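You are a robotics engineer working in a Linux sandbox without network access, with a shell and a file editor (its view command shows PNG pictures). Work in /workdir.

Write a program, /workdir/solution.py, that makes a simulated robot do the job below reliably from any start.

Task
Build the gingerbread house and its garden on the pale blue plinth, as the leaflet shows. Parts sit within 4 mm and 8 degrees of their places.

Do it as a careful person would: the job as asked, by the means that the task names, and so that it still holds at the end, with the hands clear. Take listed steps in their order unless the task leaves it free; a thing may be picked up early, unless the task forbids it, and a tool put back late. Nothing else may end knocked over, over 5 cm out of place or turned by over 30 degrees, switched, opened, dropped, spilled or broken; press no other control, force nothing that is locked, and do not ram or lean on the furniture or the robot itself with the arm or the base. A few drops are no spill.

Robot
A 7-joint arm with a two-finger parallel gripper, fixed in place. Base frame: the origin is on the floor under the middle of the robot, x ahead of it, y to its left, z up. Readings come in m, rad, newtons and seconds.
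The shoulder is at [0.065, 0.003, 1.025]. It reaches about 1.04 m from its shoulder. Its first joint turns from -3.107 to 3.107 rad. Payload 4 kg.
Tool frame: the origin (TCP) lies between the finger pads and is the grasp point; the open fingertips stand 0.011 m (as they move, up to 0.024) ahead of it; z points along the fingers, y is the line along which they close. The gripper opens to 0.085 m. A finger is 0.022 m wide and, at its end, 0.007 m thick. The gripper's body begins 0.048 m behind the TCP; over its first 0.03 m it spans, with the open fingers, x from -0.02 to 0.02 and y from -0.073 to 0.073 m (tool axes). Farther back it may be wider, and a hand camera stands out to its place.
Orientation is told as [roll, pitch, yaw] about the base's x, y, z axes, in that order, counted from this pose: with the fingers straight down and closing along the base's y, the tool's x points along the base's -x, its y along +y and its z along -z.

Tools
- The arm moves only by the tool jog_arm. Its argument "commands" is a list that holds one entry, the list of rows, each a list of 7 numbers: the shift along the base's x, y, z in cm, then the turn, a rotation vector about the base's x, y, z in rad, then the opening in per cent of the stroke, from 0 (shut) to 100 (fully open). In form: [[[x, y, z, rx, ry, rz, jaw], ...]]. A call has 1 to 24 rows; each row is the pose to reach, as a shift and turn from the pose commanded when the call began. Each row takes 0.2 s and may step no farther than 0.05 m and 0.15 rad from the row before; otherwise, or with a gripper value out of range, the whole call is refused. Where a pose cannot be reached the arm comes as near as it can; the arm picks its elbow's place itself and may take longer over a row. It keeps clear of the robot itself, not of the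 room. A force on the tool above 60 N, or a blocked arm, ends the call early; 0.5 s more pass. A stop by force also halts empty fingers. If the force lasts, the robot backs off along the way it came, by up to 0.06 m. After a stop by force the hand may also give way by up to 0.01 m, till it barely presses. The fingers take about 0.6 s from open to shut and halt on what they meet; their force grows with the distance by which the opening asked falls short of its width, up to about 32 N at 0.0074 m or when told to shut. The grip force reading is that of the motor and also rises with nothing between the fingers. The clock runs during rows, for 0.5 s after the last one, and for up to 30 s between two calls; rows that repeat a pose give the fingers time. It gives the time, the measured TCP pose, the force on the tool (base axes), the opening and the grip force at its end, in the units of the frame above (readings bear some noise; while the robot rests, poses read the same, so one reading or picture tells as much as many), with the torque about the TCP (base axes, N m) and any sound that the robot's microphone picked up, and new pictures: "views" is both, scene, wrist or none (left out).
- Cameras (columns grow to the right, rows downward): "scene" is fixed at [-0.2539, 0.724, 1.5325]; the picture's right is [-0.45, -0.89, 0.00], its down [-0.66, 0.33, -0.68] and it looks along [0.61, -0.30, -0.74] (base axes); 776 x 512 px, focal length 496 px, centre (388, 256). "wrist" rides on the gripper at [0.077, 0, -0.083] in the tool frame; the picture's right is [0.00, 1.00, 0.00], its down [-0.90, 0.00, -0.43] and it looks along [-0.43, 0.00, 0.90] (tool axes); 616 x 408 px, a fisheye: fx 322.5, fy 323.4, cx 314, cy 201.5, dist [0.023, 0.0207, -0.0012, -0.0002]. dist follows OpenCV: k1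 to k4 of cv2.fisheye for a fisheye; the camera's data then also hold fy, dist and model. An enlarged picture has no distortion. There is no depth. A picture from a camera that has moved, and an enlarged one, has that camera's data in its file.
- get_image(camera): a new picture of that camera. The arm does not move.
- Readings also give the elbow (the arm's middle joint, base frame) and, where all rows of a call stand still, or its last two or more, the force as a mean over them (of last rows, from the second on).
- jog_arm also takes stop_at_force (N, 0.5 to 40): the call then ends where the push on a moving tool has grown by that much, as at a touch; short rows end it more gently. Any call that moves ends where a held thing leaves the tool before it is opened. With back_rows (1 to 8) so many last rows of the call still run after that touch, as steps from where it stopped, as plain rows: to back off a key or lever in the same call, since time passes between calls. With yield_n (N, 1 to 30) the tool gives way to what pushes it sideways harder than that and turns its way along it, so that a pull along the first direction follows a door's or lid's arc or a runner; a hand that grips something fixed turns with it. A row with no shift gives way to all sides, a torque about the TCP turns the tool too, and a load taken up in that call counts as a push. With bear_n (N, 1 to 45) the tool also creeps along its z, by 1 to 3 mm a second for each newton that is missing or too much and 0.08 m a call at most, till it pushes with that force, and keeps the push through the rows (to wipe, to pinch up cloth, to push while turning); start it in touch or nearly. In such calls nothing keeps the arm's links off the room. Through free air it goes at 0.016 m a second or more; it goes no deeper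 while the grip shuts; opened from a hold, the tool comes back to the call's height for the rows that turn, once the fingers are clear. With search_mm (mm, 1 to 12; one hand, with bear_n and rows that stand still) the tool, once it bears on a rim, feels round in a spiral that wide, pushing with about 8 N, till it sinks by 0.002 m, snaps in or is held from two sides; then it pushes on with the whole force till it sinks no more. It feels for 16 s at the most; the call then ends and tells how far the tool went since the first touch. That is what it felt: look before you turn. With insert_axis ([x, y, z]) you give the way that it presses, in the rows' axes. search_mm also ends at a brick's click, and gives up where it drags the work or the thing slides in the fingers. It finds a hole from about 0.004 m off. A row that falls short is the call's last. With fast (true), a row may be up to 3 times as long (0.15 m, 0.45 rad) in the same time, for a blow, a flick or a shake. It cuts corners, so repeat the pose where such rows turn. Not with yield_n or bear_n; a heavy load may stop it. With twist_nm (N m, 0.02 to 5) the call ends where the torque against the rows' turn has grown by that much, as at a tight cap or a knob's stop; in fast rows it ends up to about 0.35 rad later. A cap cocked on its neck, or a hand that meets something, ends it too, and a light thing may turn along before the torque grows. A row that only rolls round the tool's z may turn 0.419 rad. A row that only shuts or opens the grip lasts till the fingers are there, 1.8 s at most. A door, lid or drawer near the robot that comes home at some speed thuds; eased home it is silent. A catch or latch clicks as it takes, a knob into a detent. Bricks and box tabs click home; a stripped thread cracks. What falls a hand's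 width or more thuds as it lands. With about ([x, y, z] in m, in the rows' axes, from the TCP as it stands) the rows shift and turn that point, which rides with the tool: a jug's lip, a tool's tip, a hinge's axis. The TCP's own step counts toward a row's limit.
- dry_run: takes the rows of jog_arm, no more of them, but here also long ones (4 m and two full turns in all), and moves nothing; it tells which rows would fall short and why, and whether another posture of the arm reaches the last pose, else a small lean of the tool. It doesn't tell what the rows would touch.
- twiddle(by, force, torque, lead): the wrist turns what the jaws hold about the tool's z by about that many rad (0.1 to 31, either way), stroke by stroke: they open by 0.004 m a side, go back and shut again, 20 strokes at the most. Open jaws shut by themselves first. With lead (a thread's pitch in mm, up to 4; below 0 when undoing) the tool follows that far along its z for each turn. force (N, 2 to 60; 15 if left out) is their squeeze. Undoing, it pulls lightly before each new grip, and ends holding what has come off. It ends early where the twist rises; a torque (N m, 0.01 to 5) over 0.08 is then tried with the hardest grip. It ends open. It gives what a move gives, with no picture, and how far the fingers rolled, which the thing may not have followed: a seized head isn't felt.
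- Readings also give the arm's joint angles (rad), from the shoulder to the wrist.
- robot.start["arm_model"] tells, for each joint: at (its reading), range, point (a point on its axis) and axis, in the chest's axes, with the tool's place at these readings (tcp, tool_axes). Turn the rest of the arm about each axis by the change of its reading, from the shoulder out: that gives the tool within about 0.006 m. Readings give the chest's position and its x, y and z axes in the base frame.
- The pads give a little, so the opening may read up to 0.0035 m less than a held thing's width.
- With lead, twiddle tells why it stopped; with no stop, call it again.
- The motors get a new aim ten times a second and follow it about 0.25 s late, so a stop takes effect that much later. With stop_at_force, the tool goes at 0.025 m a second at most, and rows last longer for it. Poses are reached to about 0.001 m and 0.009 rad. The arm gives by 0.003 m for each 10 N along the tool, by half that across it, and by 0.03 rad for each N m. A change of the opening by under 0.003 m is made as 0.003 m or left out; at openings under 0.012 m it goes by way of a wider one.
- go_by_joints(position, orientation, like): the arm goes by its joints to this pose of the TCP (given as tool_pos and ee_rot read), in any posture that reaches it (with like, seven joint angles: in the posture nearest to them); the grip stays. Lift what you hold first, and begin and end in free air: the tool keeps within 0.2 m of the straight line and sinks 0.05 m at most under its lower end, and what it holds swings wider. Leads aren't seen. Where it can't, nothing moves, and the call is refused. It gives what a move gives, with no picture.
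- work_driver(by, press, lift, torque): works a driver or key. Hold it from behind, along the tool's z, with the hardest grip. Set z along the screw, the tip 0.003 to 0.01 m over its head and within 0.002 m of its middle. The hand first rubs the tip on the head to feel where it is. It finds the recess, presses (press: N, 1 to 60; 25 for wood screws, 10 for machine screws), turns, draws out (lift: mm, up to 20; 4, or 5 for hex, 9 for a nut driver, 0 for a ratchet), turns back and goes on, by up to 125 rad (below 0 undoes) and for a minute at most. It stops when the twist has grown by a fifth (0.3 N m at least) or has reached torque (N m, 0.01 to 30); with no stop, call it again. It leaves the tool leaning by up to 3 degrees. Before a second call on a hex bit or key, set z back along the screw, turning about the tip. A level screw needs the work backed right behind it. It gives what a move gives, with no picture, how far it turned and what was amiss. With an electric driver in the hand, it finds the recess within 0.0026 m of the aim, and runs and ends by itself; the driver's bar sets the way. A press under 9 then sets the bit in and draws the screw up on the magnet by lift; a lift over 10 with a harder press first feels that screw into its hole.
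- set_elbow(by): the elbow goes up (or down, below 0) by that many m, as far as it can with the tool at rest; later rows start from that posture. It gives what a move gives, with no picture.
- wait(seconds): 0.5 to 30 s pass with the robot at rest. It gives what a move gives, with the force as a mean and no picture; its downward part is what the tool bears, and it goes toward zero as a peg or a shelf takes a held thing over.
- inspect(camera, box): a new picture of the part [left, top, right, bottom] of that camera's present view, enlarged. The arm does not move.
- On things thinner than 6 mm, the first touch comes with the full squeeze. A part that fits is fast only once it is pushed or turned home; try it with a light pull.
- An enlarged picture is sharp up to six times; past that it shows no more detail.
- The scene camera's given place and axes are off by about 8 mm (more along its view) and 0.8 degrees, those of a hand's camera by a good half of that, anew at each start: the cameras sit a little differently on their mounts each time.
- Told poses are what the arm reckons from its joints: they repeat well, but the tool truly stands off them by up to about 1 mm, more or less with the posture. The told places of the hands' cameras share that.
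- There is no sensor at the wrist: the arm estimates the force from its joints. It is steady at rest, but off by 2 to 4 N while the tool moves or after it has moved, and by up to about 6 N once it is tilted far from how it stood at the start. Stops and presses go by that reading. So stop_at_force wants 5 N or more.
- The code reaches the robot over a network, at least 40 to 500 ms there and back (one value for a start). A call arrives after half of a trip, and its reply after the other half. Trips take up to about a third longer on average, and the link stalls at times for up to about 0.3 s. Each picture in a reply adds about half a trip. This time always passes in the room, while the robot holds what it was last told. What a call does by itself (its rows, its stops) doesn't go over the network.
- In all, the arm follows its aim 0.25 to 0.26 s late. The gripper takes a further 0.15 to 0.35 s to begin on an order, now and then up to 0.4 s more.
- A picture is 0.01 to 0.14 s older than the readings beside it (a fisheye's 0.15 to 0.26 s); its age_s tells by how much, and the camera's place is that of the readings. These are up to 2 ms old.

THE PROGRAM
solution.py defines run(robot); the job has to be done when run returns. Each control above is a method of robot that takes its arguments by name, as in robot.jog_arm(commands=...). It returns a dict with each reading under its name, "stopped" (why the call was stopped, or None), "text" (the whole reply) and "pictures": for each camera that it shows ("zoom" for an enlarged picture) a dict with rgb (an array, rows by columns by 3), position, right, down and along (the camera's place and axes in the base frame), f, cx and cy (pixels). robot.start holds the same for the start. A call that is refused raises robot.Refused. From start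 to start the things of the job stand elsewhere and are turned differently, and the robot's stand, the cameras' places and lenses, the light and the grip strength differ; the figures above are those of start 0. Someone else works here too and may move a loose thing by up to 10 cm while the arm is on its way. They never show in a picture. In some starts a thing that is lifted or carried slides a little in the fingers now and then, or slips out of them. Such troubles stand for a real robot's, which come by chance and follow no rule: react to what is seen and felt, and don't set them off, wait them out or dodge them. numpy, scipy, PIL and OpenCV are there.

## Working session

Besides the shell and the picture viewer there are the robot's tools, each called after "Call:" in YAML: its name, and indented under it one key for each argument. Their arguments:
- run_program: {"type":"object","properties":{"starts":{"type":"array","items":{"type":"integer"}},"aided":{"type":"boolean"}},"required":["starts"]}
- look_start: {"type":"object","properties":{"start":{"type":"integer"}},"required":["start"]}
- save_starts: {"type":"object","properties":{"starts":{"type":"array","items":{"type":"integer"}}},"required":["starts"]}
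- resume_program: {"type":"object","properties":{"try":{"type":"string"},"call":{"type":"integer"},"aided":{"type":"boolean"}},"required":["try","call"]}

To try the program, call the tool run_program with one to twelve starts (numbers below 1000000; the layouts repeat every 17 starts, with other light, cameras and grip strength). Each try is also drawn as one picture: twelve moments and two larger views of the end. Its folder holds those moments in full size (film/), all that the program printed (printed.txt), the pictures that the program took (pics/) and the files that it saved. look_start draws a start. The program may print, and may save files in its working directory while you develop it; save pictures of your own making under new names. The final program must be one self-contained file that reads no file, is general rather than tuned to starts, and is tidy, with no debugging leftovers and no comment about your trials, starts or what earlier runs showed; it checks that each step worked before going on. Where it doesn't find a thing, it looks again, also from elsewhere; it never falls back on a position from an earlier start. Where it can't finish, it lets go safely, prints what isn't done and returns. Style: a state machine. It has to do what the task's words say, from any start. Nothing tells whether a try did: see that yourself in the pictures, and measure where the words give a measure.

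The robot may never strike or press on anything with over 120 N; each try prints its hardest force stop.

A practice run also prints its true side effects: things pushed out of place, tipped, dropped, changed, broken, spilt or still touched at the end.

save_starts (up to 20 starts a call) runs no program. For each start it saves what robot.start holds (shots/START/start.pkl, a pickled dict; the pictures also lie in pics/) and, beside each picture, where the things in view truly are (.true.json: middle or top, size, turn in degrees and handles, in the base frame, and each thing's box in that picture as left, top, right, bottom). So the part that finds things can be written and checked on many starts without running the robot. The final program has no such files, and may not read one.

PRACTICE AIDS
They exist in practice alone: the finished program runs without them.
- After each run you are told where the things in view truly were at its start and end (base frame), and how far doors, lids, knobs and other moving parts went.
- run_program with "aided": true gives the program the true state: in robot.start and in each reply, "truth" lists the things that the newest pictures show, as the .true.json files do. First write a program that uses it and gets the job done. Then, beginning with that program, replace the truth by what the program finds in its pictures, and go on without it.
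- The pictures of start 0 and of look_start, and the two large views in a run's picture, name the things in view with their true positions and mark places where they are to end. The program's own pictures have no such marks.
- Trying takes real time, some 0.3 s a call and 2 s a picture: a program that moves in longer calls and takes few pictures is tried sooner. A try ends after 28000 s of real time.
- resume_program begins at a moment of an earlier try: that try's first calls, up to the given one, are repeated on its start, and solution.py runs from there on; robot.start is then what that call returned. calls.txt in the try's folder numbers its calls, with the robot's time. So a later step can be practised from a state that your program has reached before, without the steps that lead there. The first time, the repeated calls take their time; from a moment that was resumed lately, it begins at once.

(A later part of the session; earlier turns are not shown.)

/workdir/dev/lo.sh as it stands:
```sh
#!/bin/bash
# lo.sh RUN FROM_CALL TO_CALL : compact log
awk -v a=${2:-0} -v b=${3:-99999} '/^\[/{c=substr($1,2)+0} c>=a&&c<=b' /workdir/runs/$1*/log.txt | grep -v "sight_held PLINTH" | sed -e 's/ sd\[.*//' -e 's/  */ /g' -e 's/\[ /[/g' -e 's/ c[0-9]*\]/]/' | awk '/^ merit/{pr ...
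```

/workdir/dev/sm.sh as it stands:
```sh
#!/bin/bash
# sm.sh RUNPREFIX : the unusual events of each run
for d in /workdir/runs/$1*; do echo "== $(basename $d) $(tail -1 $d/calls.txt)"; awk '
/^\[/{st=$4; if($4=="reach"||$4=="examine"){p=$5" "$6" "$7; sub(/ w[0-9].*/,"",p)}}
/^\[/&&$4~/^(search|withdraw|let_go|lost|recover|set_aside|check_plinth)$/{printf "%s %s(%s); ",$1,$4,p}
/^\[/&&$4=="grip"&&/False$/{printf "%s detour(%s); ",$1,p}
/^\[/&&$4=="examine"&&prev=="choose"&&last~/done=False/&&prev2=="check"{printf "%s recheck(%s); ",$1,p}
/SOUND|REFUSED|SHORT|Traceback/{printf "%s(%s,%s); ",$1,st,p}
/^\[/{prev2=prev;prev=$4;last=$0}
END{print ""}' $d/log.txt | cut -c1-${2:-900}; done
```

Call:
run_program:
  starts: [82,83,66,86,87,88,89,90,91,97]

```text
start 82: the program ran to its end; ended at 1622 s after 1041 calls; force stops 0; side effects: none; picture: runs/036_start82/film.png
truly, at the start (base frame, m): candy stick middle [0.39, 0.5, 0.76], turned -90.0 degrees; window gable middle [0.6, 0.355, 0.781], turned -90.0 degrees; side wall middle [0.6, 0.48, 0.762], turned -90.0 degrees; side wall middle [0.555, 0.48, 0.762], turned -90.0 degrees; chocolate chimney middle [0.416, -0.1, 0.745], turned -85.0 degrees; door gable middle [0.555, 0.355, 0.781], turned -90.0 degrees; dark tree half middle [0.51, 0.49, 0.76], turned -90.0 degrees; dark tree half middle [0.51, 0.405, 0.76], turned -90.0 degrees; biscuit door middle [0.51, 0.32, 0.755], turned -90.0 degrees; gingerbread figure middle [0.465, 0.32, 0.763], turned -90.0 degrees; wafer fence middle [0.465, 0.49, 0.749], turned -90.0 degrees; wafer fence middle [0.465, 0.405, 0.749], turned -90.0 degrees; light tree half middle [0.38, -0.08, 0.759], turned -90.0 degrees; roof panel middle [0.55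, -0.09, 0.736], turned -90.0 degrees; gumdrop middle [0.639, 0.545, 0.734], turned 82.0 degrees; light tree half middle [0.38, -0.165, 0.759], turned -90.0 degrees
truly, at the end (base frame, m): candy stick middle [0.414, 0.15, 0.761], turned -75.0 degrees; window gable middle [0.576, 0.12, 0.782], turned -90.0 degrees; side wall middle [0.53, 0.074, 0.763], turned 180.0 degrees; chocolate chimney middle [0.562, 0.12, 0.851], turned -90.0 degrees; door gable middle [0.484, 0.12, 0.782], turned -90.0 degrees; dark tree half middle [0.54, 0.226, 0.761], turned 91.0 degrees; dark tree half middle [0.54, 0.014, 0.761], turned -90.0 degrees; biscuit door middle [0.46, 0.102, 0.756], turned -179.0 degrees; gingerbread figure middle [0.46, 0.195, 0.764], turned -90.0 degrees; wafer fence middle [0.414, 0.195, 0.75], turned 90.0 degrees; wafer fence middle [0.414, 0.045, 0.75], turned -90.0 degrees; light tree half middle [0.54, 0.226, 0.775], turned 179.0 degrees; roof panel middle [0.531, 0.154, 0.824], turned -90.0 degrees; gumdrop middle [0.458, 0.05, 0.744], turned 2.0 degrees; light tree half middle [0.54, 0.014, 0.775], turned 0.0 degrees; roof panel middle [0.53, 0.086, 0.824], turned -90.0 degrees
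the house and its garden are built

start 83: the program ran to its end; ended at 1402 s after 913 calls; force stops 0; side effects: none; picture: runs/036_start83/film.png
truly, at the start (base frame, m): candy stick middle [0.028, 0.523, 0.76], turned -45.0 degrees; window gable middle [0.279, 0.569, 0.781], turned -45.0 degrees; side wall middle [0.191, 0.658, 0.762], turned -45.0 degrees; side wall middle [0.159, 0.626, 0.762], turned -45.0 degrees; chocolate chimney middle [0.366, 0.118, 0.745], turned 145.0 degrees; door gable middle [0.248, 0.537, 0.781], turned -45.0 degrees; dark tree half middle [0.12, 0.601, 0.76], turned -45.0 degrees; dark tree half middle [0.18, 0.541, 0.76], turned -45.0 degrees; biscuit door middle [0.241, 0.481, 0.755], turned -45.0 degrees; gingerbread figure middle [0.209, 0.449, 0.763], turned -45.0 degrees; wafer fence middle [0.089, 0.569, 0.749], turned -45.0 degrees; wafer fence middle [0.149, 0.509, 0.749], turned -45.0 degrees; light tree half middle [0.431, 0.106, 0.759], turned -45.0 degrees; roof panel middle [0.543, 0.209, 0.736], turned 138.0 degrees; gumdrop middle [0.108, 0.501, 0.74], turned -131.0 degrees; light tree half middle [0.491, 0.046, 0.759], turned -45.0 degrees
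truly, at the end (base frame, m): candy stick middle [0.293, 0.293, 0.761], turned -15.0 degrees; window gable middle [0.429, 0.386, 0.782], turned -45.0 degrees; side wall middle [0.363, 0.387, 0.763], turned 45.0 degrees; side wall middle [0.429, 0.321, 0.763], turned 45.0 degrees; chocolate chimney middle [0.419, 0.376, 0.851], turned -45.0 degrees; door gable middle [0.364, 0.321, 0.782], turned -45.0 degrees; dark tree half middle [0.328, 0.436, 0.761], turned 136.0 degrees; dark tree half middle [0.478, 0.285, 0.761], turned -44.0 degrees; biscuit door middle [0.36, 0.291, 0.756], turned -135.0 degrees; gingerbread figure middle [0.294, 0.357, 0.764], turned -45.0 degrees; wafer fence middle [0.261, 0.324, 0.75], turned -45.0 degrees; wafer fence middle [0.367, 0.219, 0.75], turned 135.0 degrees; light tree half middle [0.328, 0.435, 0.775], turned 45.0 degrees; roof panel middle [0.372, 0.377, 0.824], turned -45.0 degrees; gumdrop middle [0.395, 0.253, 0.744], turned -86.0 degrees; light tree half middle [0.478, 0.285, 0.775], turned 45.0 degrees
the house and its garden are built

start 66: the program ran to its end; ended at 2260 s after 1603 calls; force stops 0; side effects: ginger fence2 broken; picture: runs/036_start66/film.png
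truly, at the start (base frame, m): candy stick middle [0.028, 0.523, 0.76], turned -45.0 degrees; window gable middle [0.279, 0.569, 0.781], turned -45.0 degrees; side wall middle [0.191, 0.658, 0.762], turned -45.0 degrees; side wall middle [0.159, 0.626, 0.762], turned -45.0 degrees; chocolate chimney middle [0.366, 0.118, 0.745], turned 145.0 degrees; door gable middle [0.247, 0.537, 0.781], turned -45.0 degrees; dark tree half middle [0.12, 0.601, 0.76], turned -45.0 degrees; dark tree half middle [0.18, 0.541, 0.76], turned -45.0 degrees; biscuit door middle [0.24, 0.481, 0.755], turned -45.0 degrees; gingerbread figure middle [0.209, 0.449, 0.763], turned -45.0 degrees; wafer fence middle [0.088, 0.569, 0.749], turned -45.0 degrees; wafer fence middle [0.148, 0.509, 0.749], turned -45.0 degrees; light tree half middle [0.431, 0.106, 0.759], turned -45.0 degrees; roof panel middle [0.543, 0.209, 0.736], turned 138.0 degrees; gumdrop middle [0.107, 0.501, 0.74], turned -131.0 degrees; light tree half middle [0.491, 0.046, 0.759], turned -45.0 degrees
truly, at the end (base frame, m): candy stick middle [0.293, 0.293, 0.761], turned 45.0 degrees; window gable middle [0.43, 0.387, 0.783], turned -45.0 degrees; side wall middle [0.429, 0.321, 0.763], turned 45.0 degrees; chocolate chimney middle [0.419, 0.376, 0.851], turned 135.0 degrees; door gable middle [0.364, 0.321, 0.782], turned -45.0 degrees; dark tree half middle [0.328, 0.436, 0.761], turned 135.0 degrees; dark tree half middle [0.478, 0.286, 0.761], turned -45.0 degrees; biscuit door middle [0.36, 0.291, 0.756], turned -135.0 degrees; gingerbread figure middle [0.294, 0.357, 0.764], turned -45.0 degrees; wafer fence middle [0.261, 0.324, 0.75], turned -45.0 degrees; wafer fence middle [8.591, 19.127, -59.992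], turned -45.0 degrees; light tree half middle [0.328, 0.436, 0.775], turned 45.0 degrees; roof panel middle [0.372, 0.377, 0.824], turned -45.0 degrees; gumdrop middle [0.395, 0.253, 0.744], turned -152.0 degrees; light tree half middle [0.478, 0.286, 0.775], turned 45.0 degrees; roof panel middle [0.42, 0.33, 0.824], turned -45.0 degrees
not done: right fence

start 86: the program ran to its end; ended at 1069 s after 870 calls; force stops 0; side effects: none; picture: runs/036_start86/film.png
truly, at the start (base frame, m): candy stick middle [0.064, 0.629, 0.76], turned -45.0 degrees; window gable middle [0.315, 0.675, 0.781], turned -45.0 degrees; side wall middle [0.226, 0.764, 0.762], turned -45.0 degrees; side wall middle [0.195, 0.732, 0.762], turned -45.0 degrees; chocolate chimney middle [0.677, 0.149, 0.745], turned 77.0 degrees; door gable middle [0.283, 0.643, 0.781], turned -45.0 degrees; dark tree half middle [0.156, 0.707, 0.76], turned -45.0 degrees; dark tree half middle [0.216, 0.647, 0.76], turned -45.0 degrees; biscuit door middle [0.276, 0.587, 0.755], turned -45.0 degrees; gingerbread figure middle [0.244, 0.555, 0.763], turned -45.0 degrees; wafer fence middle [0.124, 0.675, 0.749], turned -45.0 degrees; wafer fence middle [0.184, 0.615, 0.749], turned -45.0 degrees; light tree half middle [0.467, 0.212, 0.759], turned -45.0 degrees; roof panel middle [0.594, 0.325, 0.736], turned -45.0 degrees; gumdrop middle [0.025, 0.728, 0.734], turned 155.0 degrees; light tree half middle [0.527, 0.152, 0.759], turned -45.0 degrees
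truly, at the end (base frame, m): candy stick middle [0.329, 0.399, 0.761], turned -135.0 degrees; window gable middle [0.464, 0.492, 0.782], turned -45.0 degrees; side wall middle [0.464, 0.427, 0.763], turned -135.0 degrees; chocolate chimney middle [0.454, 0.482, 0.851], turned 135.0 degrees; door gable middle [0.399, 0.427, 0.782], turned -45.0 degrees; dark tree half middle [0.364, 0.542, 0.761], turned 135.0 degrees; dark tree half middle [0.514, 0.392, 0.761], turned 135.0 degrees; biscuit door middle [0.395, 0.397, 0.756], turned -134.0 degrees; gingerbread figure middle [0.329, 0.463, 0.764], turned -45.0 degrees; wafer fence middle [0.296, 0.43, 0.75], turned -45.0 degrees; wafer fence middle [0.402, 0.325, 0.75], turned 135.0 degrees; light tree half middle [0.364, 0.541, 0.775], turned -135.0 degrees; roof panel middle [0.408, 0.483, 0.824], turned -45.0 degrees; gumdrop middle [0.43, 0.359, 0.744], turned -176.0 degrees; light tree half middle [0.514, 0.391, 0.775], turned -135.0 degrees; roof panel middle [0.456, 0.436, 0.824], turned 135.0 degrees
the house and its garden are built

start 87: the program ran to its end; ended at 1329 s after 956 calls; force stops 0; side effects: none; picture: runs/036_start87/film.png
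truly, at the start (base frame, m): candy stick middle [0.028, 0.665, 0.76], turned -45.0 degrees; window gable middle [0.279, 0.711, 0.781], turned -45.0 degrees; side wall middle [0.191, 0.799, 0.762], turned -45.0 degrees; side wall middle [0.159, 0.767, 0.762], turned -45.0 degrees; chocolate chimney middle [0.547, 0.238, 0.745], turned 53.0 degrees; door gable middle [0.248, 0.679, 0.781], turned -45.0 degrees; dark tree half middle [0.12, 0.742, 0.76], turned -45.0 degrees; dark tree half middle [0.18, 0.682, 0.76], turned -45.0 degrees; biscuit door middle [0.241, 0.622, 0.755], turned -45.0 degrees; gingerbread figure middle [0.209, 0.59, 0.763], turned -45.0 degrees; wafer fence middle [0.089, 0.711, 0.749], turned -45.0 degrees; wafer fence middle [0.149, 0.651, 0.749], turned -45.0 degrees; light tree half middle [0.431, 0.247, 0.759], turned -45.0 degrees; roof panel middle [0.603, 0.382, 0.736], turned 126.0 degrees; gumdrop middle [0.042, 0.698, 0.74], turned 160.0 degrees; light tree half middle [0.491, 0.187, 0.759], turned -45.0 degrees
truly, at the end (base frame, m): candy stick middle [0.292, 0.434, 0.761], turned 122.0 degrees; window gable middle [0.429, 0.527, 0.782], turned -45.0 degrees; side wall middle [0.363, 0.528, 0.763], turned -135.0 degrees; side wall middle [0.429, 0.462, 0.763], turned -135.0 degrees; chocolate chimney middle [0.419, 0.517, 0.851], turned -45.0 degrees; door gable middle [0.364, 0.462, 0.782], turned -45.0 degrees; dark tree half middle [0.328, 0.577, 0.761], turned 135.0 degrees; dark tree half middle [0.478, 0.427, 0.761], turned -46.0 degrees; biscuit door middle [0.359, 0.433, 0.756], turned -136.0 degrees; gingerbread figure middle [0.294, 0.499, 0.764], turned -45.0 degrees; wafer fence middle [0.261, 0.466, 0.75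], turned 135.0 degrees; wafer fence middle [0.367, 0.36, 0.75], turned 135.0 degrees; light tree half middle [0.328, 0.577, 0.775], turned 45.0 degrees; roof panel middle [0.372, 0.518, 0.824], turned -45.0 degrees; gumdrop middle [0.395, 0.395, 0.744], turned -171.0 degrees; light tree half middle [0.478, 0.427, 0.775], turned 45.0 degrees
the house and its garden are built

start 88: the program ran to its end; ended at 1214 s after 942 calls; force stops 0; side effects: none; picture: runs/036_start88/film.png
truly, at the start (base frame, m): candy stick middle [0.028, 0.523, 0.76], turned -45.0 degrees; window gable middle [0.279, 0.569, 0.781], turned -45.0 degrees; side wall middle [0.191, 0.658, 0.762], turned -45.0 degrees; side wall middle [0.159, 0.626, 0.762], turned -45.0 degrees; chocolate chimney middle [0.472, 0.015, 0.745], turned 126.0 degrees; door gable middle [0.248, 0.537, 0.781], turned -45.0 degrees; dark tree half middle [0.12, 0.601, 0.76], turned -45.0 degrees; dark tree half middle [0.18, 0.541, 0.76], turned -45.0 degrees; biscuit door middle [0.241, 0.481, 0.755], turned -45.0 degrees; gingerbread figure middle [0.209, 0.449, 0.763], turned -45.0 degrees; wafer fence middle [0.089, 0.569, 0.749], turned -45.0 degrees; wafer fence middle [0.149, 0.509, 0.749], turned -45.0 degrees; light tree half middle [0.431, 0.106, 0.759], turned -45.0 degrees; roof panel middle [0.622, 0.181, 0.736], turned -136.0 degrees; gumdrop middle [0.272, 0.756, 0.734], turned 160.0 degrees; light tree half middle [0.491, 0.046, 0.759], turned -45.0 degrees
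truly, at the end (base frame, m): candy stick middle [0.293, 0.293, 0.761], turned -90.0 degrees; window gable middle [0.429, 0.386, 0.782], turned -45.0 degrees; side wall middle [0.363, 0.386, 0.763], turned -135.0 degrees; side wall middle [0.429, 0.321, 0.763], turned -135.0 degrees; chocolate chimney middle [0.418, 0.376, 0.851], turned -45.0 degrees; door gable middle [0.363, 0.321, 0.782], turned -45.0 degrees; dark tree half middle [0.328, 0.435, 0.761], turned -45.0 degrees; dark tree half middle [0.478, 0.286, 0.761], turned 135.0 degrees; biscuit door middle [0.359, 0.291, 0.756], turned 46.0 degrees; gingerbread figure middle [0.294, 0.357, 0.764], turned -45.0 degrees; wafer fence middle [0.261, 0.324, 0.75], turned -46.0 degrees; wafer fence middle [0.367, 0.219, 0.75], turned 135.0 degrees; light tree half middle [0.328, 0.435, 0.775], turned -135.0 degrees; roof panel middle [0.372, 0.377, 0.824], turned 135.0 degrees; gumdrop middle [0.395, 0.253, 0.744], turned -171.0 degrees; light tree half middle [0.478, 0.285, 0.775], turned -135.0 degrees
the house and its garden are built

start 89: the program ran to its end; ended at 1322 s after 903 calls; force stops 0; side effects: none; picture: runs/036_start89/film.png
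truly, at the start (base frame, m): candy stick middle [-0.007, 0.629, 0.76], turned -45.0 degrees; window gable middle [0.244, 0.675, 0.781], turned -45.0 degrees; side wall middle [0.156, 0.764, 0.762], turned -45.0 degrees; side wall middle [0.124, 0.732, 0.762], turned -45.0 degrees; chocolate chimney middle [0.339, 0.199, 0.742], turned 54.0 degrees; door gable middle [0.212, 0.643, 0.781], turned -45.0 degrees; dark tree half middle [0.085, 0.707, 0.76], turned -45.0 degrees; dark tree half middle [0.145, 0.647, 0.76], turned -45.0 degrees; biscuit door middle [0.205, 0.587, 0.755], turned -45.0 degrees; gingerbread figure middle [0.173, 0.555, 0.763], turned -45.0 degrees; wafer fence middle [0.053, 0.675, 0.749], turned -45.0 degrees; wafer fence middle [0.113, 0.615, 0.749], turned -45.0 degrees; light tree half middle [0.396, 0.212, 0.759], turned -45.0 degrees; roof panel middle [0.57, 0.322, 0.736], turned -46.0 degrees; gumdrop middle [0.033, 0.774, 0.734], turned 28.0 degrees; light tree half middle [0.456, 0.152, 0.759], turned -45.0 degrees
truly, at the end (base frame, m): candy stick middle [0.258, 0.399, 0.761], turned 120.0 degrees; window gable middle [0.393, 0.492, 0.782], turned -45.0 degrees; side wall middle [0.394, 0.427, 0.763], turned -135.0 degrees; chocolate chimney middle [0.383, 0.482, 0.851], turned -45.0 degrees; door gable middle [0.328, 0.427, 0.782], turned -45.0 degrees; dark tree half middle [0.293, 0.542, 0.761], turned 136.0 degrees; dark tree half middle [0.443, 0.392, 0.761], turned -45.0 degrees; biscuit door middle [0.324, 0.398, 0.756], turned -133.0 degrees; gingerbread figure middle [0.258, 0.463, 0.764], turned -45.0 degrees; wafer fence middle [0.226, 0.431, 0.75], turned 135.0 degrees; wafer fence middle [0.332, 0.325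, 0.75], turned 136.0 degrees; light tree half middle [0.293, 0.542, 0.775], turned 46.0 degrees; roof panel middle [0.337, 0.483, 0.824], turned 135.0 degrees; gumdrop middle [0.359, 0.36, 0.744], turned 10.0 degrees; light tree half middle [0.443, 0.392, 0.775], turned 45.0 degrees; roof panel middle [0.385, 0.436, 0.824], turned 135.0 degrees
the house and its garden are built

start 90: the program ran to its end; ended at 1215 s after 912 calls; force stops 0; side effects: none; picture: runs/036_start90/film.png
truly, at the start (base frame, m): candy stick middle [0.39, 0.5, 0.76], turned -90.0 degrees; window gable middle [0.6, 0.355, 0.781], turned -90.0 degrees; side wall middle [0.6, 0.48, 0.762], turned -90.0 degrees; side wall middle [0.555, 0.48, 0.762], turned -90.0 degrees; chocolate chimney middle [0.526, -0.209, 0.745], turned 86.0 degrees; door gable middle [0.555, 0.355, 0.781], turned -90.0 degrees; dark tree half middle [0.51, 0.49, 0.76], turned -90.0 degrees; dark tree half middle [0.51, 0.405, 0.76], turned -90.0 degrees; biscuit door middle [0.51, 0.32, 0.755], turned -90.0 degrees; gingerbread figure middle [0.465, 0.32, 0.763], turned -90.0 degrees; wafer fence middle [0.465, 0.49, 0.749], turned -90.0 degrees; wafer fence middle [0.465, 0.405, 0.749], turned -90.0 degrees; light tree half middle [0.38, -0.08, 0.759], turned -90.0 degrees; roof panel middle [0.642, -0.103, 0.734], turned -2.0 degrees; gumdrop middle [0.424, 0.424, 0.74], turned -13.0 degrees; light tree half middle [0.38, -0.165, 0.759], turned -90.0 degrees
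truly, at the end (base frame, m): candy stick middle [0.414, 0.15, 0.761], turned 45.0 degrees; window gable middle [0.576, 0.12, 0.782], turned -90.0 degrees; side wall middle [0.53, 0.167, 0.763], turned -180.0 degrees; side wall middle [0.53, 0.074, 0.763], turned -180.0 degrees; chocolate chimney middle [0.562, 0.12, 0.851], turned -90.0 degrees; door gable middle [0.484, 0.12, 0.782], turned -90.0 degrees; dark tree half middle [0.54, 0.226, 0.761], turned 91.0 degrees; dark tree half middle [0.54, 0.014, 0.761], turned -90.0 degrees; biscuit door middle [0.46, 0.102, 0.756], turned 0.0 degrees; gingerbread figure middle [0.46, 0.195, 0.764], turned -90.0 degrees; wafer fence middle [0.414, 0.195, 0.75], turned 90.0 degrees; wafer fence middle [0.414, 0.045, 0.75], turned -90.0 degrees; light tree half middle [0.54, 0.226, 0.775], turned -179.0 degrees; roof panel middle [0.529, 0.154, 0.824], turned -90.0 degrees; gumdrop middle [0.459, 0.05, 0.744], turned -133.0 degrees; light tree half middle [0.54, 0.014, 0.775], turned 0.0 degrees
the house and its garden are built

start 91: the program ran to its end; ended at 1601 s after 959 calls; force stops 0; side effects: none; picture: runs/036_start91/film.png
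truly, at the start (base frame, m): candy stick middle [0.099, 0.523, 0.76], turned -45.0 degrees; window gable middle [0.35, 0.569, 0.781], turned -45.0 degrees; side wall middle [0.262, 0.658, 0.762], turned -45.0 degrees; side wall middle [0.23, 0.626, 0.762], turned -45.0 degrees; chocolate chimney middle [0.648, -0.099, 0.731], turned 30.0 degrees; door gable middle [0.318, 0.537, 0.781], turned -45.0 degrees; dark tree half middle [0.191, 0.601, 0.76], turned -45.0 degrees; dark tree half middle [0.251, 0.541, 0.76], turned -45.0 degrees; biscuit door middle [0.311, 0.481, 0.755], turned -45.0 degrees; gingerbread figure middle [0.279, 0.449, 0.763], turned -45.0 degrees; wafer fence middle [0.159, 0.569, 0.749], turned -45.0 degrees; wafer fence middle [0.219, 0.509, 0.749], turned -45.0 degrees; light tree half middle [0.502, 0.106, 0.759], turned -45.0 degrees; roof panel middle [0.629, 0.219, 0.736], turned -45.0 degrees; gumdrop middle [0.011, 0.641, 0.734], turned -163.0 degrees; light tree half middle [0.562, 0.046, 0.759], turned -45.0 degrees
truly, at the end (base frame, m): candy stick middle [0.364, 0.293, 0.761], turned -105.0 degrees; window gable middle [0.499, 0.386, 0.782], turned -45.0 degrees; side wall middle [0.434, 0.387, 0.763], turned -135.0 degrees; side wall middle [0.499, 0.321, 0.763], turned 45.0 degrees; chocolate chimney middle [0.489, 0.376, 0.851], turned 135.0 degrees; door gable middle [0.434, 0.321, 0.782], turned -45.0 degrees; dark tree half middle [0.399, 0.436, 0.761], turned 136.0 degrees; dark tree half middle [0.549, 0.285, 0.761], turned -44.0 degrees; biscuit door middle [0.43, 0.291, 0.756], turned -135.0 degrees; gingerbread figure middle [0.364, 0.357, 0.764], turned -45.0 degrees; wafer fence middle [0.331, 0.325,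 0.75], turned 135.0 degrees; wafer fence middle [0.438, 0.219, 0.75], turned -45.0 degrees; light tree half middle [0.399, 0.436, 0.775], turned 46.0 degrees; roof panel middle [0.491, 0.33, 0.824], turned 135.0 degrees; gumdrop middle [0.465, 0.253, 0.744], turned -76.0 degrees; light tree half middle [0.549, 0.286, 0.775], turned 45.0 degrees
the house and its garden are built

start 97: the program ran to its end; ended at 1121 s after 854 calls; force stops 0; side effects: none; picture: runs/036_start97/film.png
truly, at the start (base frame, m): candy stick middle [0.39, 0.5, 0.76], turned -90.0 degrees; window gable middle [0.6, 0.355, 0.781], turned -90.0 degrees; side wall middle [0.6, 0.48, 0.762], turned -90.0 degrees; side wall middle [0.555, 0.48, 0.762], turned -90.0 degrees; chocolate chimney middle [0.351, -0.233, 0.745], turned -90.0 degrees; door gable middle [0.555, 0.355, 0.781], turned -90.0 degrees; dark tree half middle [0.51, 0.49, 0.76], turned -90.0 degrees; dark tree half middle [0.51, 0.405, 0.76], turned -90.0 degrees; biscuit door middle [0.51, 0.32, 0.755], turned -90.0 degrees; gingerbread figure middle [0.465, 0.32, 0.763], turned -90.0 degrees; wafer fence middle [0.465, 0.49, 0.749], turned -90.0 degrees; wafer fence middle [0.465, 0.405, 0.749], turned -90.0 degrees; light tree half middle [0.38, -0.08, 0.759], turned -90.0 degrees; roof panel middle [0.605, -0.122, 0.736], turned -50.0 degrees; gumdrop middle [0.32, 0.455, 0.734], turned -80.0 degrees; light tree half middle [0.38, -0.165, 0.759], turned -90.0 degrees
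truly, at the end (base frame, m): candy stick middle [0.414, 0.15, 0.761], turned 90.0 degrees; window gable middle [0.576, 0.12, 0.782], turned -90.0 degrees; side wall middle [0.53, 0.166, 0.763], turned 0.0 degrees; side wall middle [0.53, 0.073, 0.763], turned -180.0 degrees; chocolate chimney middle [0.562, 0.12, 0.851], turned 90.0 degrees; door gable middle [0.484, 0.12, 0.782], turned -90.0 degrees; dark tree half middle [0.54, 0.226, 0.761], turned 90.0 degrees; dark tree half middle [0.54, 0.014, 0.761], turned -90.0 degrees; biscuit door middle [0.46, 0.102, 0.756], turned 1.0 degrees; gingerbread figure middle [0.46, 0.195, 0.764], turned -90.0 degrees; wafer fence middle [0.414, 0.195, 0.75], turned 89.0 degrees; wafer fence middle [0.414, 0.045, 0.75], turned -90.0 degrees; light tree half middle [0.54, 0.227, 0.775], turned 0.0 degrees; roof panel middle [0.53, 0.154, 0.824], turned -90.0 degrees; gumdrop middle [0.459, 0.05, 0.744], turned -24.0 degrees; light tree half middle [0.54, 0.014, 0.775], turned 0.0 degrees
the house and its garden are built
```

```bash
cd /workdir; dev/sm.sh 036 2>&1 | head -120
```

```text
== 036_start66 1603 2259.8 s set_elbow
[304 recheck(ridge roll); [582 withdraw(figure); [598 withdraw(figure); [666 recheck(orange gumdrop); [680 detour(orange gumdrop); [900 recheck(right fence); [1011 search(right fence); [1058 withdraw(right fence); [1069 withdraw(right fence); [1090 withdraw(right fence); [1106 withdraw(right fence); [1122 withdraw(right fence); [1138 withdraw(right fence); [1139 set_aside(right fence); [1157 withdraw(right fence); [1170 withdraw(right fence); [1179 withdraw(right fence); [1246 let_go(right fence); [1255 search(right fence); [1307 search(right fence); [1360 search(right fence); [1419 search(right fence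); [1480 search(right fence); [1549 search(right fence); 
== 036_start82 1041 1621.6 s jog_arm
[656 detour(orange gumdrop); [668 let_go(orange gumdrop); [685 detour(orange gumdrop); [738 let_go(orange gumdrop); [809 let_go(purple gumdrop); 
== 036_start83 913 1401.6 s jog_arm
[668 search(purple gumdrop); [838 check_plinth(right fence); 
== 036_start86 870 1069.0 s jog_arm

== 036_start87 956 1329.0 s set_elbow
[71 withdraw(door gable); [180 detour(left wall); [449 withdraw(right dark tree); 
== 036_start88 942 1213.7 s jog_arm
[291 search(ridge roll); 
== 036_start89 903 1321.9 s set_elbow

== 036_start90 912 1215.2 s jog_arm
[831 check_plinth(right fence); 
== 036_start91 959 1600.5 s jog_arm
[335 detour(chimney); SHORT(carry,left dark tree); SHORT(carry,left dark tree); SHORT(carry,left dark tree); SHORT(carry,left dark tree); [716 search(purple gumdrop); 
== 036_start97 854 1121.0 s jog_arm
```

```bash
cd /workdir; ls runs/036_start66; cat runs/036_start66/printed.txt | tail -40; cat dev/lc.sh; cat dev/sm.sh
```

```text
calls.txt
film
film.png
log.pkl
log.txt
pics
printed.txt
solution.py
not done: right fence
#!/bin/bash
/workdir/dev/lo.sh $1 $2 $3 ${4:-150} | grep -v "^$" | sed -e 's/jog_arm stopped in row//' -e 's/the force on the tool changed by as much as was aske/F/' -e 's/ done=False//' -e 's/sight_held //' -e 's/\. /.0 /g' -e 's/ t[0-9]*\]/]/'
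#!/bin/bash
# sm.sh RUNPREFIX : the unusual events of each run
for d in /workdir/runs/$1*; do echo "== $(basename $d) $(tail -1 $d/calls.txt)"; awk '
/^\[/{st=$4; if($4=="reach"||$4=="examine"){p=$5" "$6" "$7; sub(/ w[0-9].*/,"",p)}}
/^\[/&&$4~/^(search|withdraw|let_go|lost|recover|set_aside|check_plinth)$/{printf "%s %s(%s); ",$1,$4,p}
/^\[/&&$4=="grip"&&/False$/{printf "%s detour(%s); ",$1,p}
/^\[/&&$4=="examine"&&prev=="choose"&&last~/done=False/&&prev2=="check"{printf "%s recheck(%s); ",$1,p}
/SOUND|REFUSED|SHORT|Traceback/{printf "%s(%s,%s); ",$1,st,p}
/^\[/{prev2=prev;prev=$4;last=$0}
END{print ""}' $d/log.txt | cut -c1-${2:-900}; done
```

```bash
cd /workdir; dev/lc.sh 036_start66 860 1140 170
```

```text
[862] choose left candy stick w19.2 g0.1 F[2.0 0.0 -1.] off[-0.6 -0.6 -0.9][-0.0 -0.8 0.0 ] done=True
[862] reach right fence w19.2 g0.1 F[2.0 0.0 -1.] 
 fit238 sight_part FENCE m0.62 d[-0.9 -1.0 0.1][0.0 -0.6 -0.1]
[867] grip w19.2 g0.2 F[1.0 -1.0 -1.] plan 0.3 g0.0 pk0.0 z[-0.0 0.0 -1.] x[-0.0 -1.0 0.] -> z[-0.0 0.0 -1.] x[-0.0 -1.0 0.] r2 True
 fit239 sight_part FENCE m0.61 d[0.4 -0.1 -0.2][-0.3 0.5 0.1]
 ask 6.2 -> 9.2/21.6
[870] lift w9.2 g21.6 F[1.0 0.0 -1.] 
[871] carry w9.2 g21.4 F[2.0 -0.0 -2.] 
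[874] approach w9.2 g21.0 F[2.0 -1.0 -2.] 
 fit241 FENCE m0.11 d[-0.0 0.0 -0.7][0.2 1.3 -0.1]
[880] align w9.2 g20.9 F[1.0 2.0 -2.] off[0.2 -0.2 40.9][-0.1 1.2 -0.1]
 fit243 FENCE m0.12 d[-0.3 -0.2 -0.4][-0.0 2.0 0.1]
[884] insert w9.2 g20.7 F[1.0 2.0 -2.] off[-0.9 -0.3 17.6][-0.2 0.7 0.2]
 fit245 FENCE m0.10 d[-0.1 0.1 -0.8][-0.3 0.8 -0.3]
 fit247 FENCE m0.09 d[0.0 -0.1 0.5][-0.2 -0.0 -0.9]
[895] release w9.2 g21.6 F[2.0 0.0 -2.] off[0.5 0.4 1.6][0.1 -1.9 -0.6]
[897] check w16.0 g0.1 F[1.0 -1.0 -2.] off[0.0 0.0 0.][0.0 0.0 0.]
 fit248 confirm FENCE m0.10 d[-0.5 0.1 0.4][0.1 -0.6 -0.7]
[900] choose right fence w16.0 g0.1 F[1.0 -1.0 -2.] off[-0.5 0.1 0.4][0.1 -0.6 -0.7]
[900] examine right fence w16.0 g0.1 F[1.0 -1.0 -2.] 
 fit249 examine FENCE m0.16 d[0.3 1.5 0.2][-3.7 2.9 -0.2]
 at_rest right fence m0.04 [-79.0 -74.0 4.] up[0.0 1.0 -0.] x[0.1 1.0 0.0 ]
 seated right fence m0.17 [-84.0 -75.0 8.] up[-0.0 -0.1 1.0 ] x[-0.0 -1.0 -0.]
[909] choose right fence w16.0 g0.1 F[2.0 -1.0 -1.] off[-0.2 1.5 0.6][-3.5 2.6 -1.0 ] done=True
[909] reach left fence w16.0 g0.1 F[2.0 -1.0 -1.] 
 fit250 sight_part FENCE m0.47 d[0.9 1.2 0.1][-0.1 0.9 0.0 ]
[915] grip w20.0 g0.0 F[2.0 1.0 -1.] plan 1.8 g1.0 pk0.0 z[-0.0 -0.2 -1.0 ] x[-0.0 -1.0 0.2] -> z[-0.0 -0.2 -1.0 ] x[-0.0 -1.0 0.2] r2 True
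 fit251 sight_part FENCE m0.42 d[-0.3 0.1 0.1][0.0 0.1 -0.0 ]
 ask 6.2 -> 6.8/3.0
[918] lift w6.8 g3.0 F[2.0 1.0 -1.] 
[919] carry w6.8 g2.8 F[1.0 0.0 -1.] 
[922] approach w6.8 g2.8 F[2.0 -0.0 -1.] 
 fit253 FENCE m0.25 d[0.4 -0.0 -0.4][0.3 -0.5 0.4]
[928] align w6.8 g2.1 F[2.0 -0.0 -1.] off[0.6 -0.8 42.3][0.4 -0.4 0.4]
 fit255 FENCE m0.23 d[0.5 -0.3 -0.6][-0.1 -0.7 0.3]
[932] insert w6.8 g2.8 F[2.0 -0.0 -1.] off[0.7 -0.3 16.1][-0.3 -0.5 -0.1]
 fit257 FENCE m0.25 d[0.9 -0.2 -1.0 ][0.0 -1.2 0.5]
 fit259 FENCE m0.26 d[2.7 0.2 -3.0 ][-0.3 -2.6 1.5]
[943] release w6.8 g2.9 F[1.0 -1.0 -0.] off[2.4 -0.0 -1.6][-0.4 -2.0 1.0 ]
[945] check w16.0 g0.0 F[2.0 -0.0 -1.] off[0.0 0.0 0.][0.0 0.0 0.]
 fit260 confirm FENCE m0.40 d[1.6 0.2 -0.8][-0.6 -0.0 -0.2]
[948] choose left fence w16.0 g0.1 F[2.0 -0.0 -1.] off[1.6 0.2 -0.8][-0.6 -0.0 -0.2] done=True
[948] review w16.0 g0.1 F[2.0 -0.0 -1.] 
 fit261 review PLINTH m0.58 d[0.1 -0.1 -0.0 ][-0.0 -0.0 0.]
 fit262 review PLINTH m0.58 d[0.1 -0.1 -0.0 ][-0.0 -0.0 0.]
 fit263 confirm PANEL m0.55 d[0.1 -0.5 -1.4][0.5 0.4 0.2]
 fit264 confirm PANEL m0.54 d[-0.0 0.5 -0.0 ][-0.7 0.1 0.1]
 fit265 confirm ROLL m0.61 d[-0.3 -0.4 -0.6][-0.8 0.4 0.1]
 fit266 confirm CHIMNEY m0.54 d[0.2 -0.4 -0.4][0.6 0.2 -0.0 ]
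 fit267 confirm DARK_TREE m0.49 d[-1.1 -0.1 -0.4][0.1 -0.1 -0.1]
 fit268 confirm DARK_TREE m0.44 d[-0.4 0.2 -0.9][0.5 1.0 0.6]
 fit269 confirm LIGHT_TREE m0.51 d[0.5 0.3 -1.8][0.1 -0.3 0.1]
 fit270 confirm LIGHT_TREE m0.53 d[0.1 0.2 -1.9][0.4 0.5 -0.9]
 fit271 confirm DOOR m0.59 d[1.2 -0.5 -0.7][0.0 -0.0 -0.3]
 fit272 confirm FIGURE m0.52 d[1.0 0.2 0.2][-0.4 0.8 0.2]
 fit273 confirm ORANGE_GUMDROP m0.63 d[-0.3 0.9 -0.8][-0.8 -0.2 0.0 ]
 seated orange gumdrop m0.58 [-42.0 -70.0 2.] up[0.0 0.0 1.] x[1.0 0.0 0.]
 fit274 confirm PURPLE_GUMDROP m0.78 d[0.3 -0.0 -0.5][0.5 -0.4 -0.0 ]
 seated purple gumdrop m0.78 [-41.0 -108.0 3.] up[0.0 0.0 1.] x[1.0 0.0 0.]
 fit275 confirm CANDY m0.43 d[1.4 -0.0 1.8][-0.6 0.3 0.0 ]
 fit276 confirm CANDY m0.50 d[1.4 0.5 1.8][0.1 0.4 0.2]
 fit277 confirm FENCE m0.09 d[-0.4 0.4 -0.4][-0.6 -0.1 -0.7]
 fit278 confirm FENCE m0.35 d[-1.8 0.4 0.9][2.1 -0.5 -0.3]
[973] choose w16.0 g0.1 F[2.0 0.0 -1.] 
[973] examine right fence w16.0 g0.1 F[2.0 0.0 -1.] 
 fit279 examine FENCE m0.09 d[-0.3 -0.2 -1.2][3.5 0.3 -2.7]
 at_rest right fence m0.03 [-84.0 -75.0 3.] up[0.0 1.0 0.] x[-0.0 1.0 0.]
 seated right fence m0.07 [-84.0 -74.0 9.] up[0.1 0.0 1.0 ] x[-0.0 -1.0 0.1]
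[982] choose right fence w16.0 g0.0 F[2.0 -1.0 -2.] off[-149.4 -1.3 -0.6][-4.4 -0.0 176.3] done=True
[982] review w16.0 g0.0 F[2.0 -1.0 -2.] 
 fit280 review PLINTH m0.52 d[0.1 -0.1 -0.0 ][-0.0 -0.0 0.1]
 fit281 review PLINTH m0.52 d[0.1 -0.1 -0.0 ][-0.0 -0.0 0.1]
 fit282 confirm PANEL m0.54 d[-0.1 -0.0 0.0 ][0.2 -0.0 -0.0 ]
 fit283 confirm PANEL m0.53 d[-0.1 0.1 -0.1][-0.2 0.1 0.1]
 fit284 confirm ROLL m0.58 d[0.0 0.1 -0.0 ][-0.5 -0.5 0.1]
 fit285 confirm CHIMNEY m0.60 d[0.1 -0.2 -0.0 ][-0.2 -0.2 -0.1]
 fit286 confirm LIGHT_TREE m0.54 d[0.3 0.2 -0.2][0.2 -0.1 -0.8]
 fit287 confirm LIGHT_TREE m0.51 d[0.1 -0.1 0.3][-0.2 -0.4 0.8]
 fit288 confirm DOOR m0.63 d[0.0 0.0 -1.4][-0.1 -0.4 0.6]
 fit289 confirm FIGURE m0.55 d[0.1 -0.1 0.1][-0.0 -0.1 0.1]
 fit290 confirm ORANGE_GUMDROP m0.59 d[-0.2 -0.5 0.2][-0.4 0.3 0.1]
 seated orange gumdrop m0.56 [-42.0 -70.0 2.] up[-0.0 0.1 1.0 ] x[1.0 -0.0 -0.]
 fit291 confirm PURPLE_GUMDROP m0.78 d[-0.3 0.1 0.0 ][0.4 0.0 0.0 ]
 seated purple gumdrop m0.78 [-42.0 -108.0 3.] up[0.0 0.0 1.] x[1.0 -0.0 0.]
 fit292 confirm CANDY m0.41 d[0.6 0.6 0.3][0.8 -1.1 0.1]
 fit293 confirm CANDY m0.43 d[0.4 -0.1 0.0 ][0.1 -0.7 0.1]
 fit294 confirm FENCE m0.06 d[-0.7 0.7 -1.0 ][1.9 -0.6 -0.6]
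 fit295 confirm FENCE m0.31 d[-0.2 0.7 0.1][1.2 0.7 0.3]
[1004] choose w16.0 g0.0 F[2.0 1.0 -1.] 
[1004] examine right fence w16.0 g0.0 F[2.0 1.0 -1.] 
 fit296 examine FENCE m0.09 d[-0.2 0.8 1.1][3.3 0.9 4.3]
 at_rest right fence m0.04 [-88.0 -77.0 5.] up[0.0 1.0 -0.] x[-0.2 1.0 0.0 ]
 seated right fence m0.07 [-85.0 -75.0 8.] up[-0.0 0.0 1.] x[-0.0 -1.0 -0.]
[1011] search right fence w16.0 g0.1 F[3.0 -1.0 -1.] 
 at_rest right fence m0.03 [-80.0 -81.0 5.] up[-0.0 1.0 -0.] x[-1.0 0.2 -0.0 ]
 at_rest right fence m0.00 
 locate right fence m0.03 [-80.0 -81.0 5.] up[-0.0 1.0 -0.] x[-1.0 0.2 -0.0 ]
 seated right fence m0.81 [-34.0 289.0 11.] up[0.1 0.0 1.0 ] x[0.0 -1.0 0.1]
[1023] examine right fence w16.0 g0.1 F[2.0 0.0 -3.] 
 fit297 examine FENCE m0.19 d[-0.9 0.2 -2.2][-13.2 0.4 -3.4]
 at_rest right fence m0.05 [-30.0 295.0 -1.] up[-0.1 1.0 -0.0 ] x[0.3 -0.9 -0.1]
 seated right fence m0.12 [-32.0 285.0 6.] up[-0.0 -0.0 1.] x[0.0 -1.0 -0.]
[1030] reach right fence w16.0 g0.0 F[3.0 -0.0 -1.] 
 fit298 sight_part FENCE m0.29 d[0.7 1.0 -0.2][-0.5 0.6 2.0 ]
[1036] grip w20.0 g0.0 F[2.0 1.0 -1.] plan 2.4 g0.8 pk1.5 z[-0.2 -0.1 -1.0 ] x[0.0 1.0 -0.1] -> z[0.0 0.0 -1.] x[0.0 1.0 -0.] r2 True
 fit299 sight_part FENCE m0.12 d[-1.8 -1.1 0.2][0.5 -0.2 -0.3]
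 ask 6.2 -> 7.2/30.0
[1039] lift w7.2 g30.0 F[0.0 -2.0 1.] 
[1040] carry w7.6 g30.0 F[2.0 -1.0 -1.] 
[1042] approach w7.6 g29.5 F[2.0 -0.0 -1.] 
 fit301 FENCE m0.12 d[0.1 0.0 -0.5][-0.7 -0.7 -0.7]
[1048] align w7.6 g29.3 F[3.0 -1.0 -2.] off[0.9 0.7 41.4][-0.9 -0.5 -0.7]
 fit303 FENCE m0.14 d[-0.2 0.2 -0.5][-0.3 -1.1 -0.9]
[1052] insert w7.6 g30.4 F[3.0 -1.0 -2.] off[-0.6 -0.0 16.8][0.3 -0.7 -0.4]
 STOPPED  5: F [0.3632, 0.2191, 0.7931] [1.7, -0.2, -0.4] 0.0072 29.2
 fit305 FENCE m0.10 d[-0.0 0.8 -1.0 ][0.9 -0.9 -1.3]
[1058] withdraw w7.2 g30.1 F[1.0 2.0 -1.] off[0.5 -0.1 14.5][1.0 0.1 -0.3]
[1059] align w7.2 g29.5 F[2.0 0.0 -1.] off[0.5 -0.1 14.5][1.0 0.1 -0.3]
 fit307 FENCE m0.11 d[-0.7 0.3 -0.1][-0.2 -0.1 -1.2]
[1063] insert w7.2 g29.6 F[2.0 1.0 -1.] off[-0.7 0.1 18.1][-0.1 1.0 -0.2]
 STOPPED  5: F [0.3634, 0.2191, 0.7934] [1.6, 1.3, -0.3] 0.0076 30.1
 fit309 FENCE m0.13 d[-0.0 0.9 -1.5][1.0 -0.9 -3.0 ]
[1069] withdraw w7.6 g29.9 F[2.0 2.0 -0.] off[1.0 0.2 14.0 ][1.3 -0.8 -2.1]
[1070] align w7.6 g30.1 F[2.0 0.0 -1.] off[1.0 0.2 14.0 ][1.3 -0.8 -2.1]
 fit311 FENCE m0.16 d[-0.1 0.7 -0.8][0.1 -0.3 -3.0 ]
[1075] align w7.6 g29.7 F[3.0 -0.0 -1.] off[0.3 1.1 16.0 ][1.4 -0.9 -5.1]
 fit313 FENCE m0.19 d[-2.3 0.4 -3.5][0.3 9.4 -2.8]
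[1080] align w7.6 g30.3 F[2.0 1.0 -1.] off[-2.7 0.8 15.1][-0.1 9.5 0.2]
 fit315 FENCE m0.16 d[-0.5 0.2 -0.8][-0.1 1.2 1.2]
[1084] insert w7.6 g29.6 F[2.0 1.0 -0.] off[-0.8 -0.2 16.2][-0.1 1.0 1.5]
 STOPPED  6: F [0.3672, 0.2158, 0.7963] [2.3, 0.4, -0.3] 0.0072 29.7
 fit317 FENCE m0.13 d[-0.1 -0.1 1.5][-0.4 0.6 0.6]
[1090] withdraw w7.6 g30.1 F[2.0 0.0 -1.] off[0.6 -1.2 14.3][-0.5 -0.9 -0.4]
[1091] align w7.6 g29.6 F[2.0 -1.0 -3.] off[0.6 -1.2 14.3][-0.5 -0.9 -0.4]
 fit319 FENCE m0.11 d[-0.4 -0.3 -0.7][-0.4 -0.0 -0.6]
[1096] align w7.2 g29.5 F[2.0 -0.0 -2.] off[0.4 -1.4 15.4][-0.5 -1.5 -1.7]
 fit321 FENCE m0.16 d[-0.0 0.3 -2.2][0.6 -0.9 -0.6]
[1100] insert w7.6 g30.2 F[2.0 -0.0 -2.] off[0.4 0.3 14.9][0.8 -0.9 -0.1]
 fit323 FENCE m0.16 d[0.2 0.5 1.1][0.2 -0.3 0.6]
[1106] withdraw w7.6 g29.3 F[1.0 -0.0 3.] off[0.1 0.9 13.6][-0.5 0.6 1.1]
[1107] align w7.6 g29.9 F[2.0 -0.0 -2.] off[0.1 0.9 13.6][-0.5 0.6 1.1]
 fit325 FENCE m0.20 d[-3.6 0.2 -0.3][-0.6 8.8 0.0 ]
[1112] align w7.6 g29.6 F[3.0 -1.0 -1.] off[-3.9 0.9 16.5][-1.3 9.7 0.5]
 fit327 FENCE m0.11 d[-0.2 -0.8 0.4][-1.0 0.8 0.4]
[1116] insert w7.6 g29.6 F[2.0 -0.0 -1.] off[-0.3 -0.8 16.6][-1.1 0.7 0.4]
 STOPPED  5: F [0.3679, 0.2146, 0.7974] [2.4, -0.7, 0.5] 0.0072 29.7
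 fit329 FENCE m0.12 d[-0.4 -0.7 0.4][-0.9 1.1 0.0 ]
[1122] withdraw w7.2 g30.2 F[2.0 -1.0 0.] off[1.2 0.4 13.6][0.1 0.4 -0.5]
[1123] align w7.2 g29.4 F[2.0 -0.0 -2.] off[1.2 0.4 13.6][0.1 0.4 -0.5]
 fit331 FENCE m0.12 d[-0.7 -0.7 0.3][-0.6 1.8 -0.2]
[1128] align w7.2 g29.9 F[2.0 -1.0 -2.] off[1.5 0.5 17.5][0.4 1.1 -0.7]
 fit333 FENCE m0.12 d[-0.4 -0.5 0.3][-0.5 0.7 -0.6]
[1132] insert w7.6 g29.6 F[2.0 -1.0 -2.] off[0.3 0.5 15.6][0.2 -1.3 -0.2]
 STOPPED  5: F [0.37, 0.2136, 0.7974] [2.2, -0.6, -0.1] 0.0072 29.8
 fit335 FENCE m0.17 d[0.4 0.1 1.3][-0.2 -0.5 1.5]
[1138] withdraw w7.2 g29.3 F[2.0 -1.0 -0.] off[0.0 -0.1 14.6][0.3 -1.4 1.8]
[1139] set_aside w7.2 g29.8 F[2.0 -1.0 -2.] 
[1140] carry w7.2 g30.2 F[2.0 0.0 -2.] 
```

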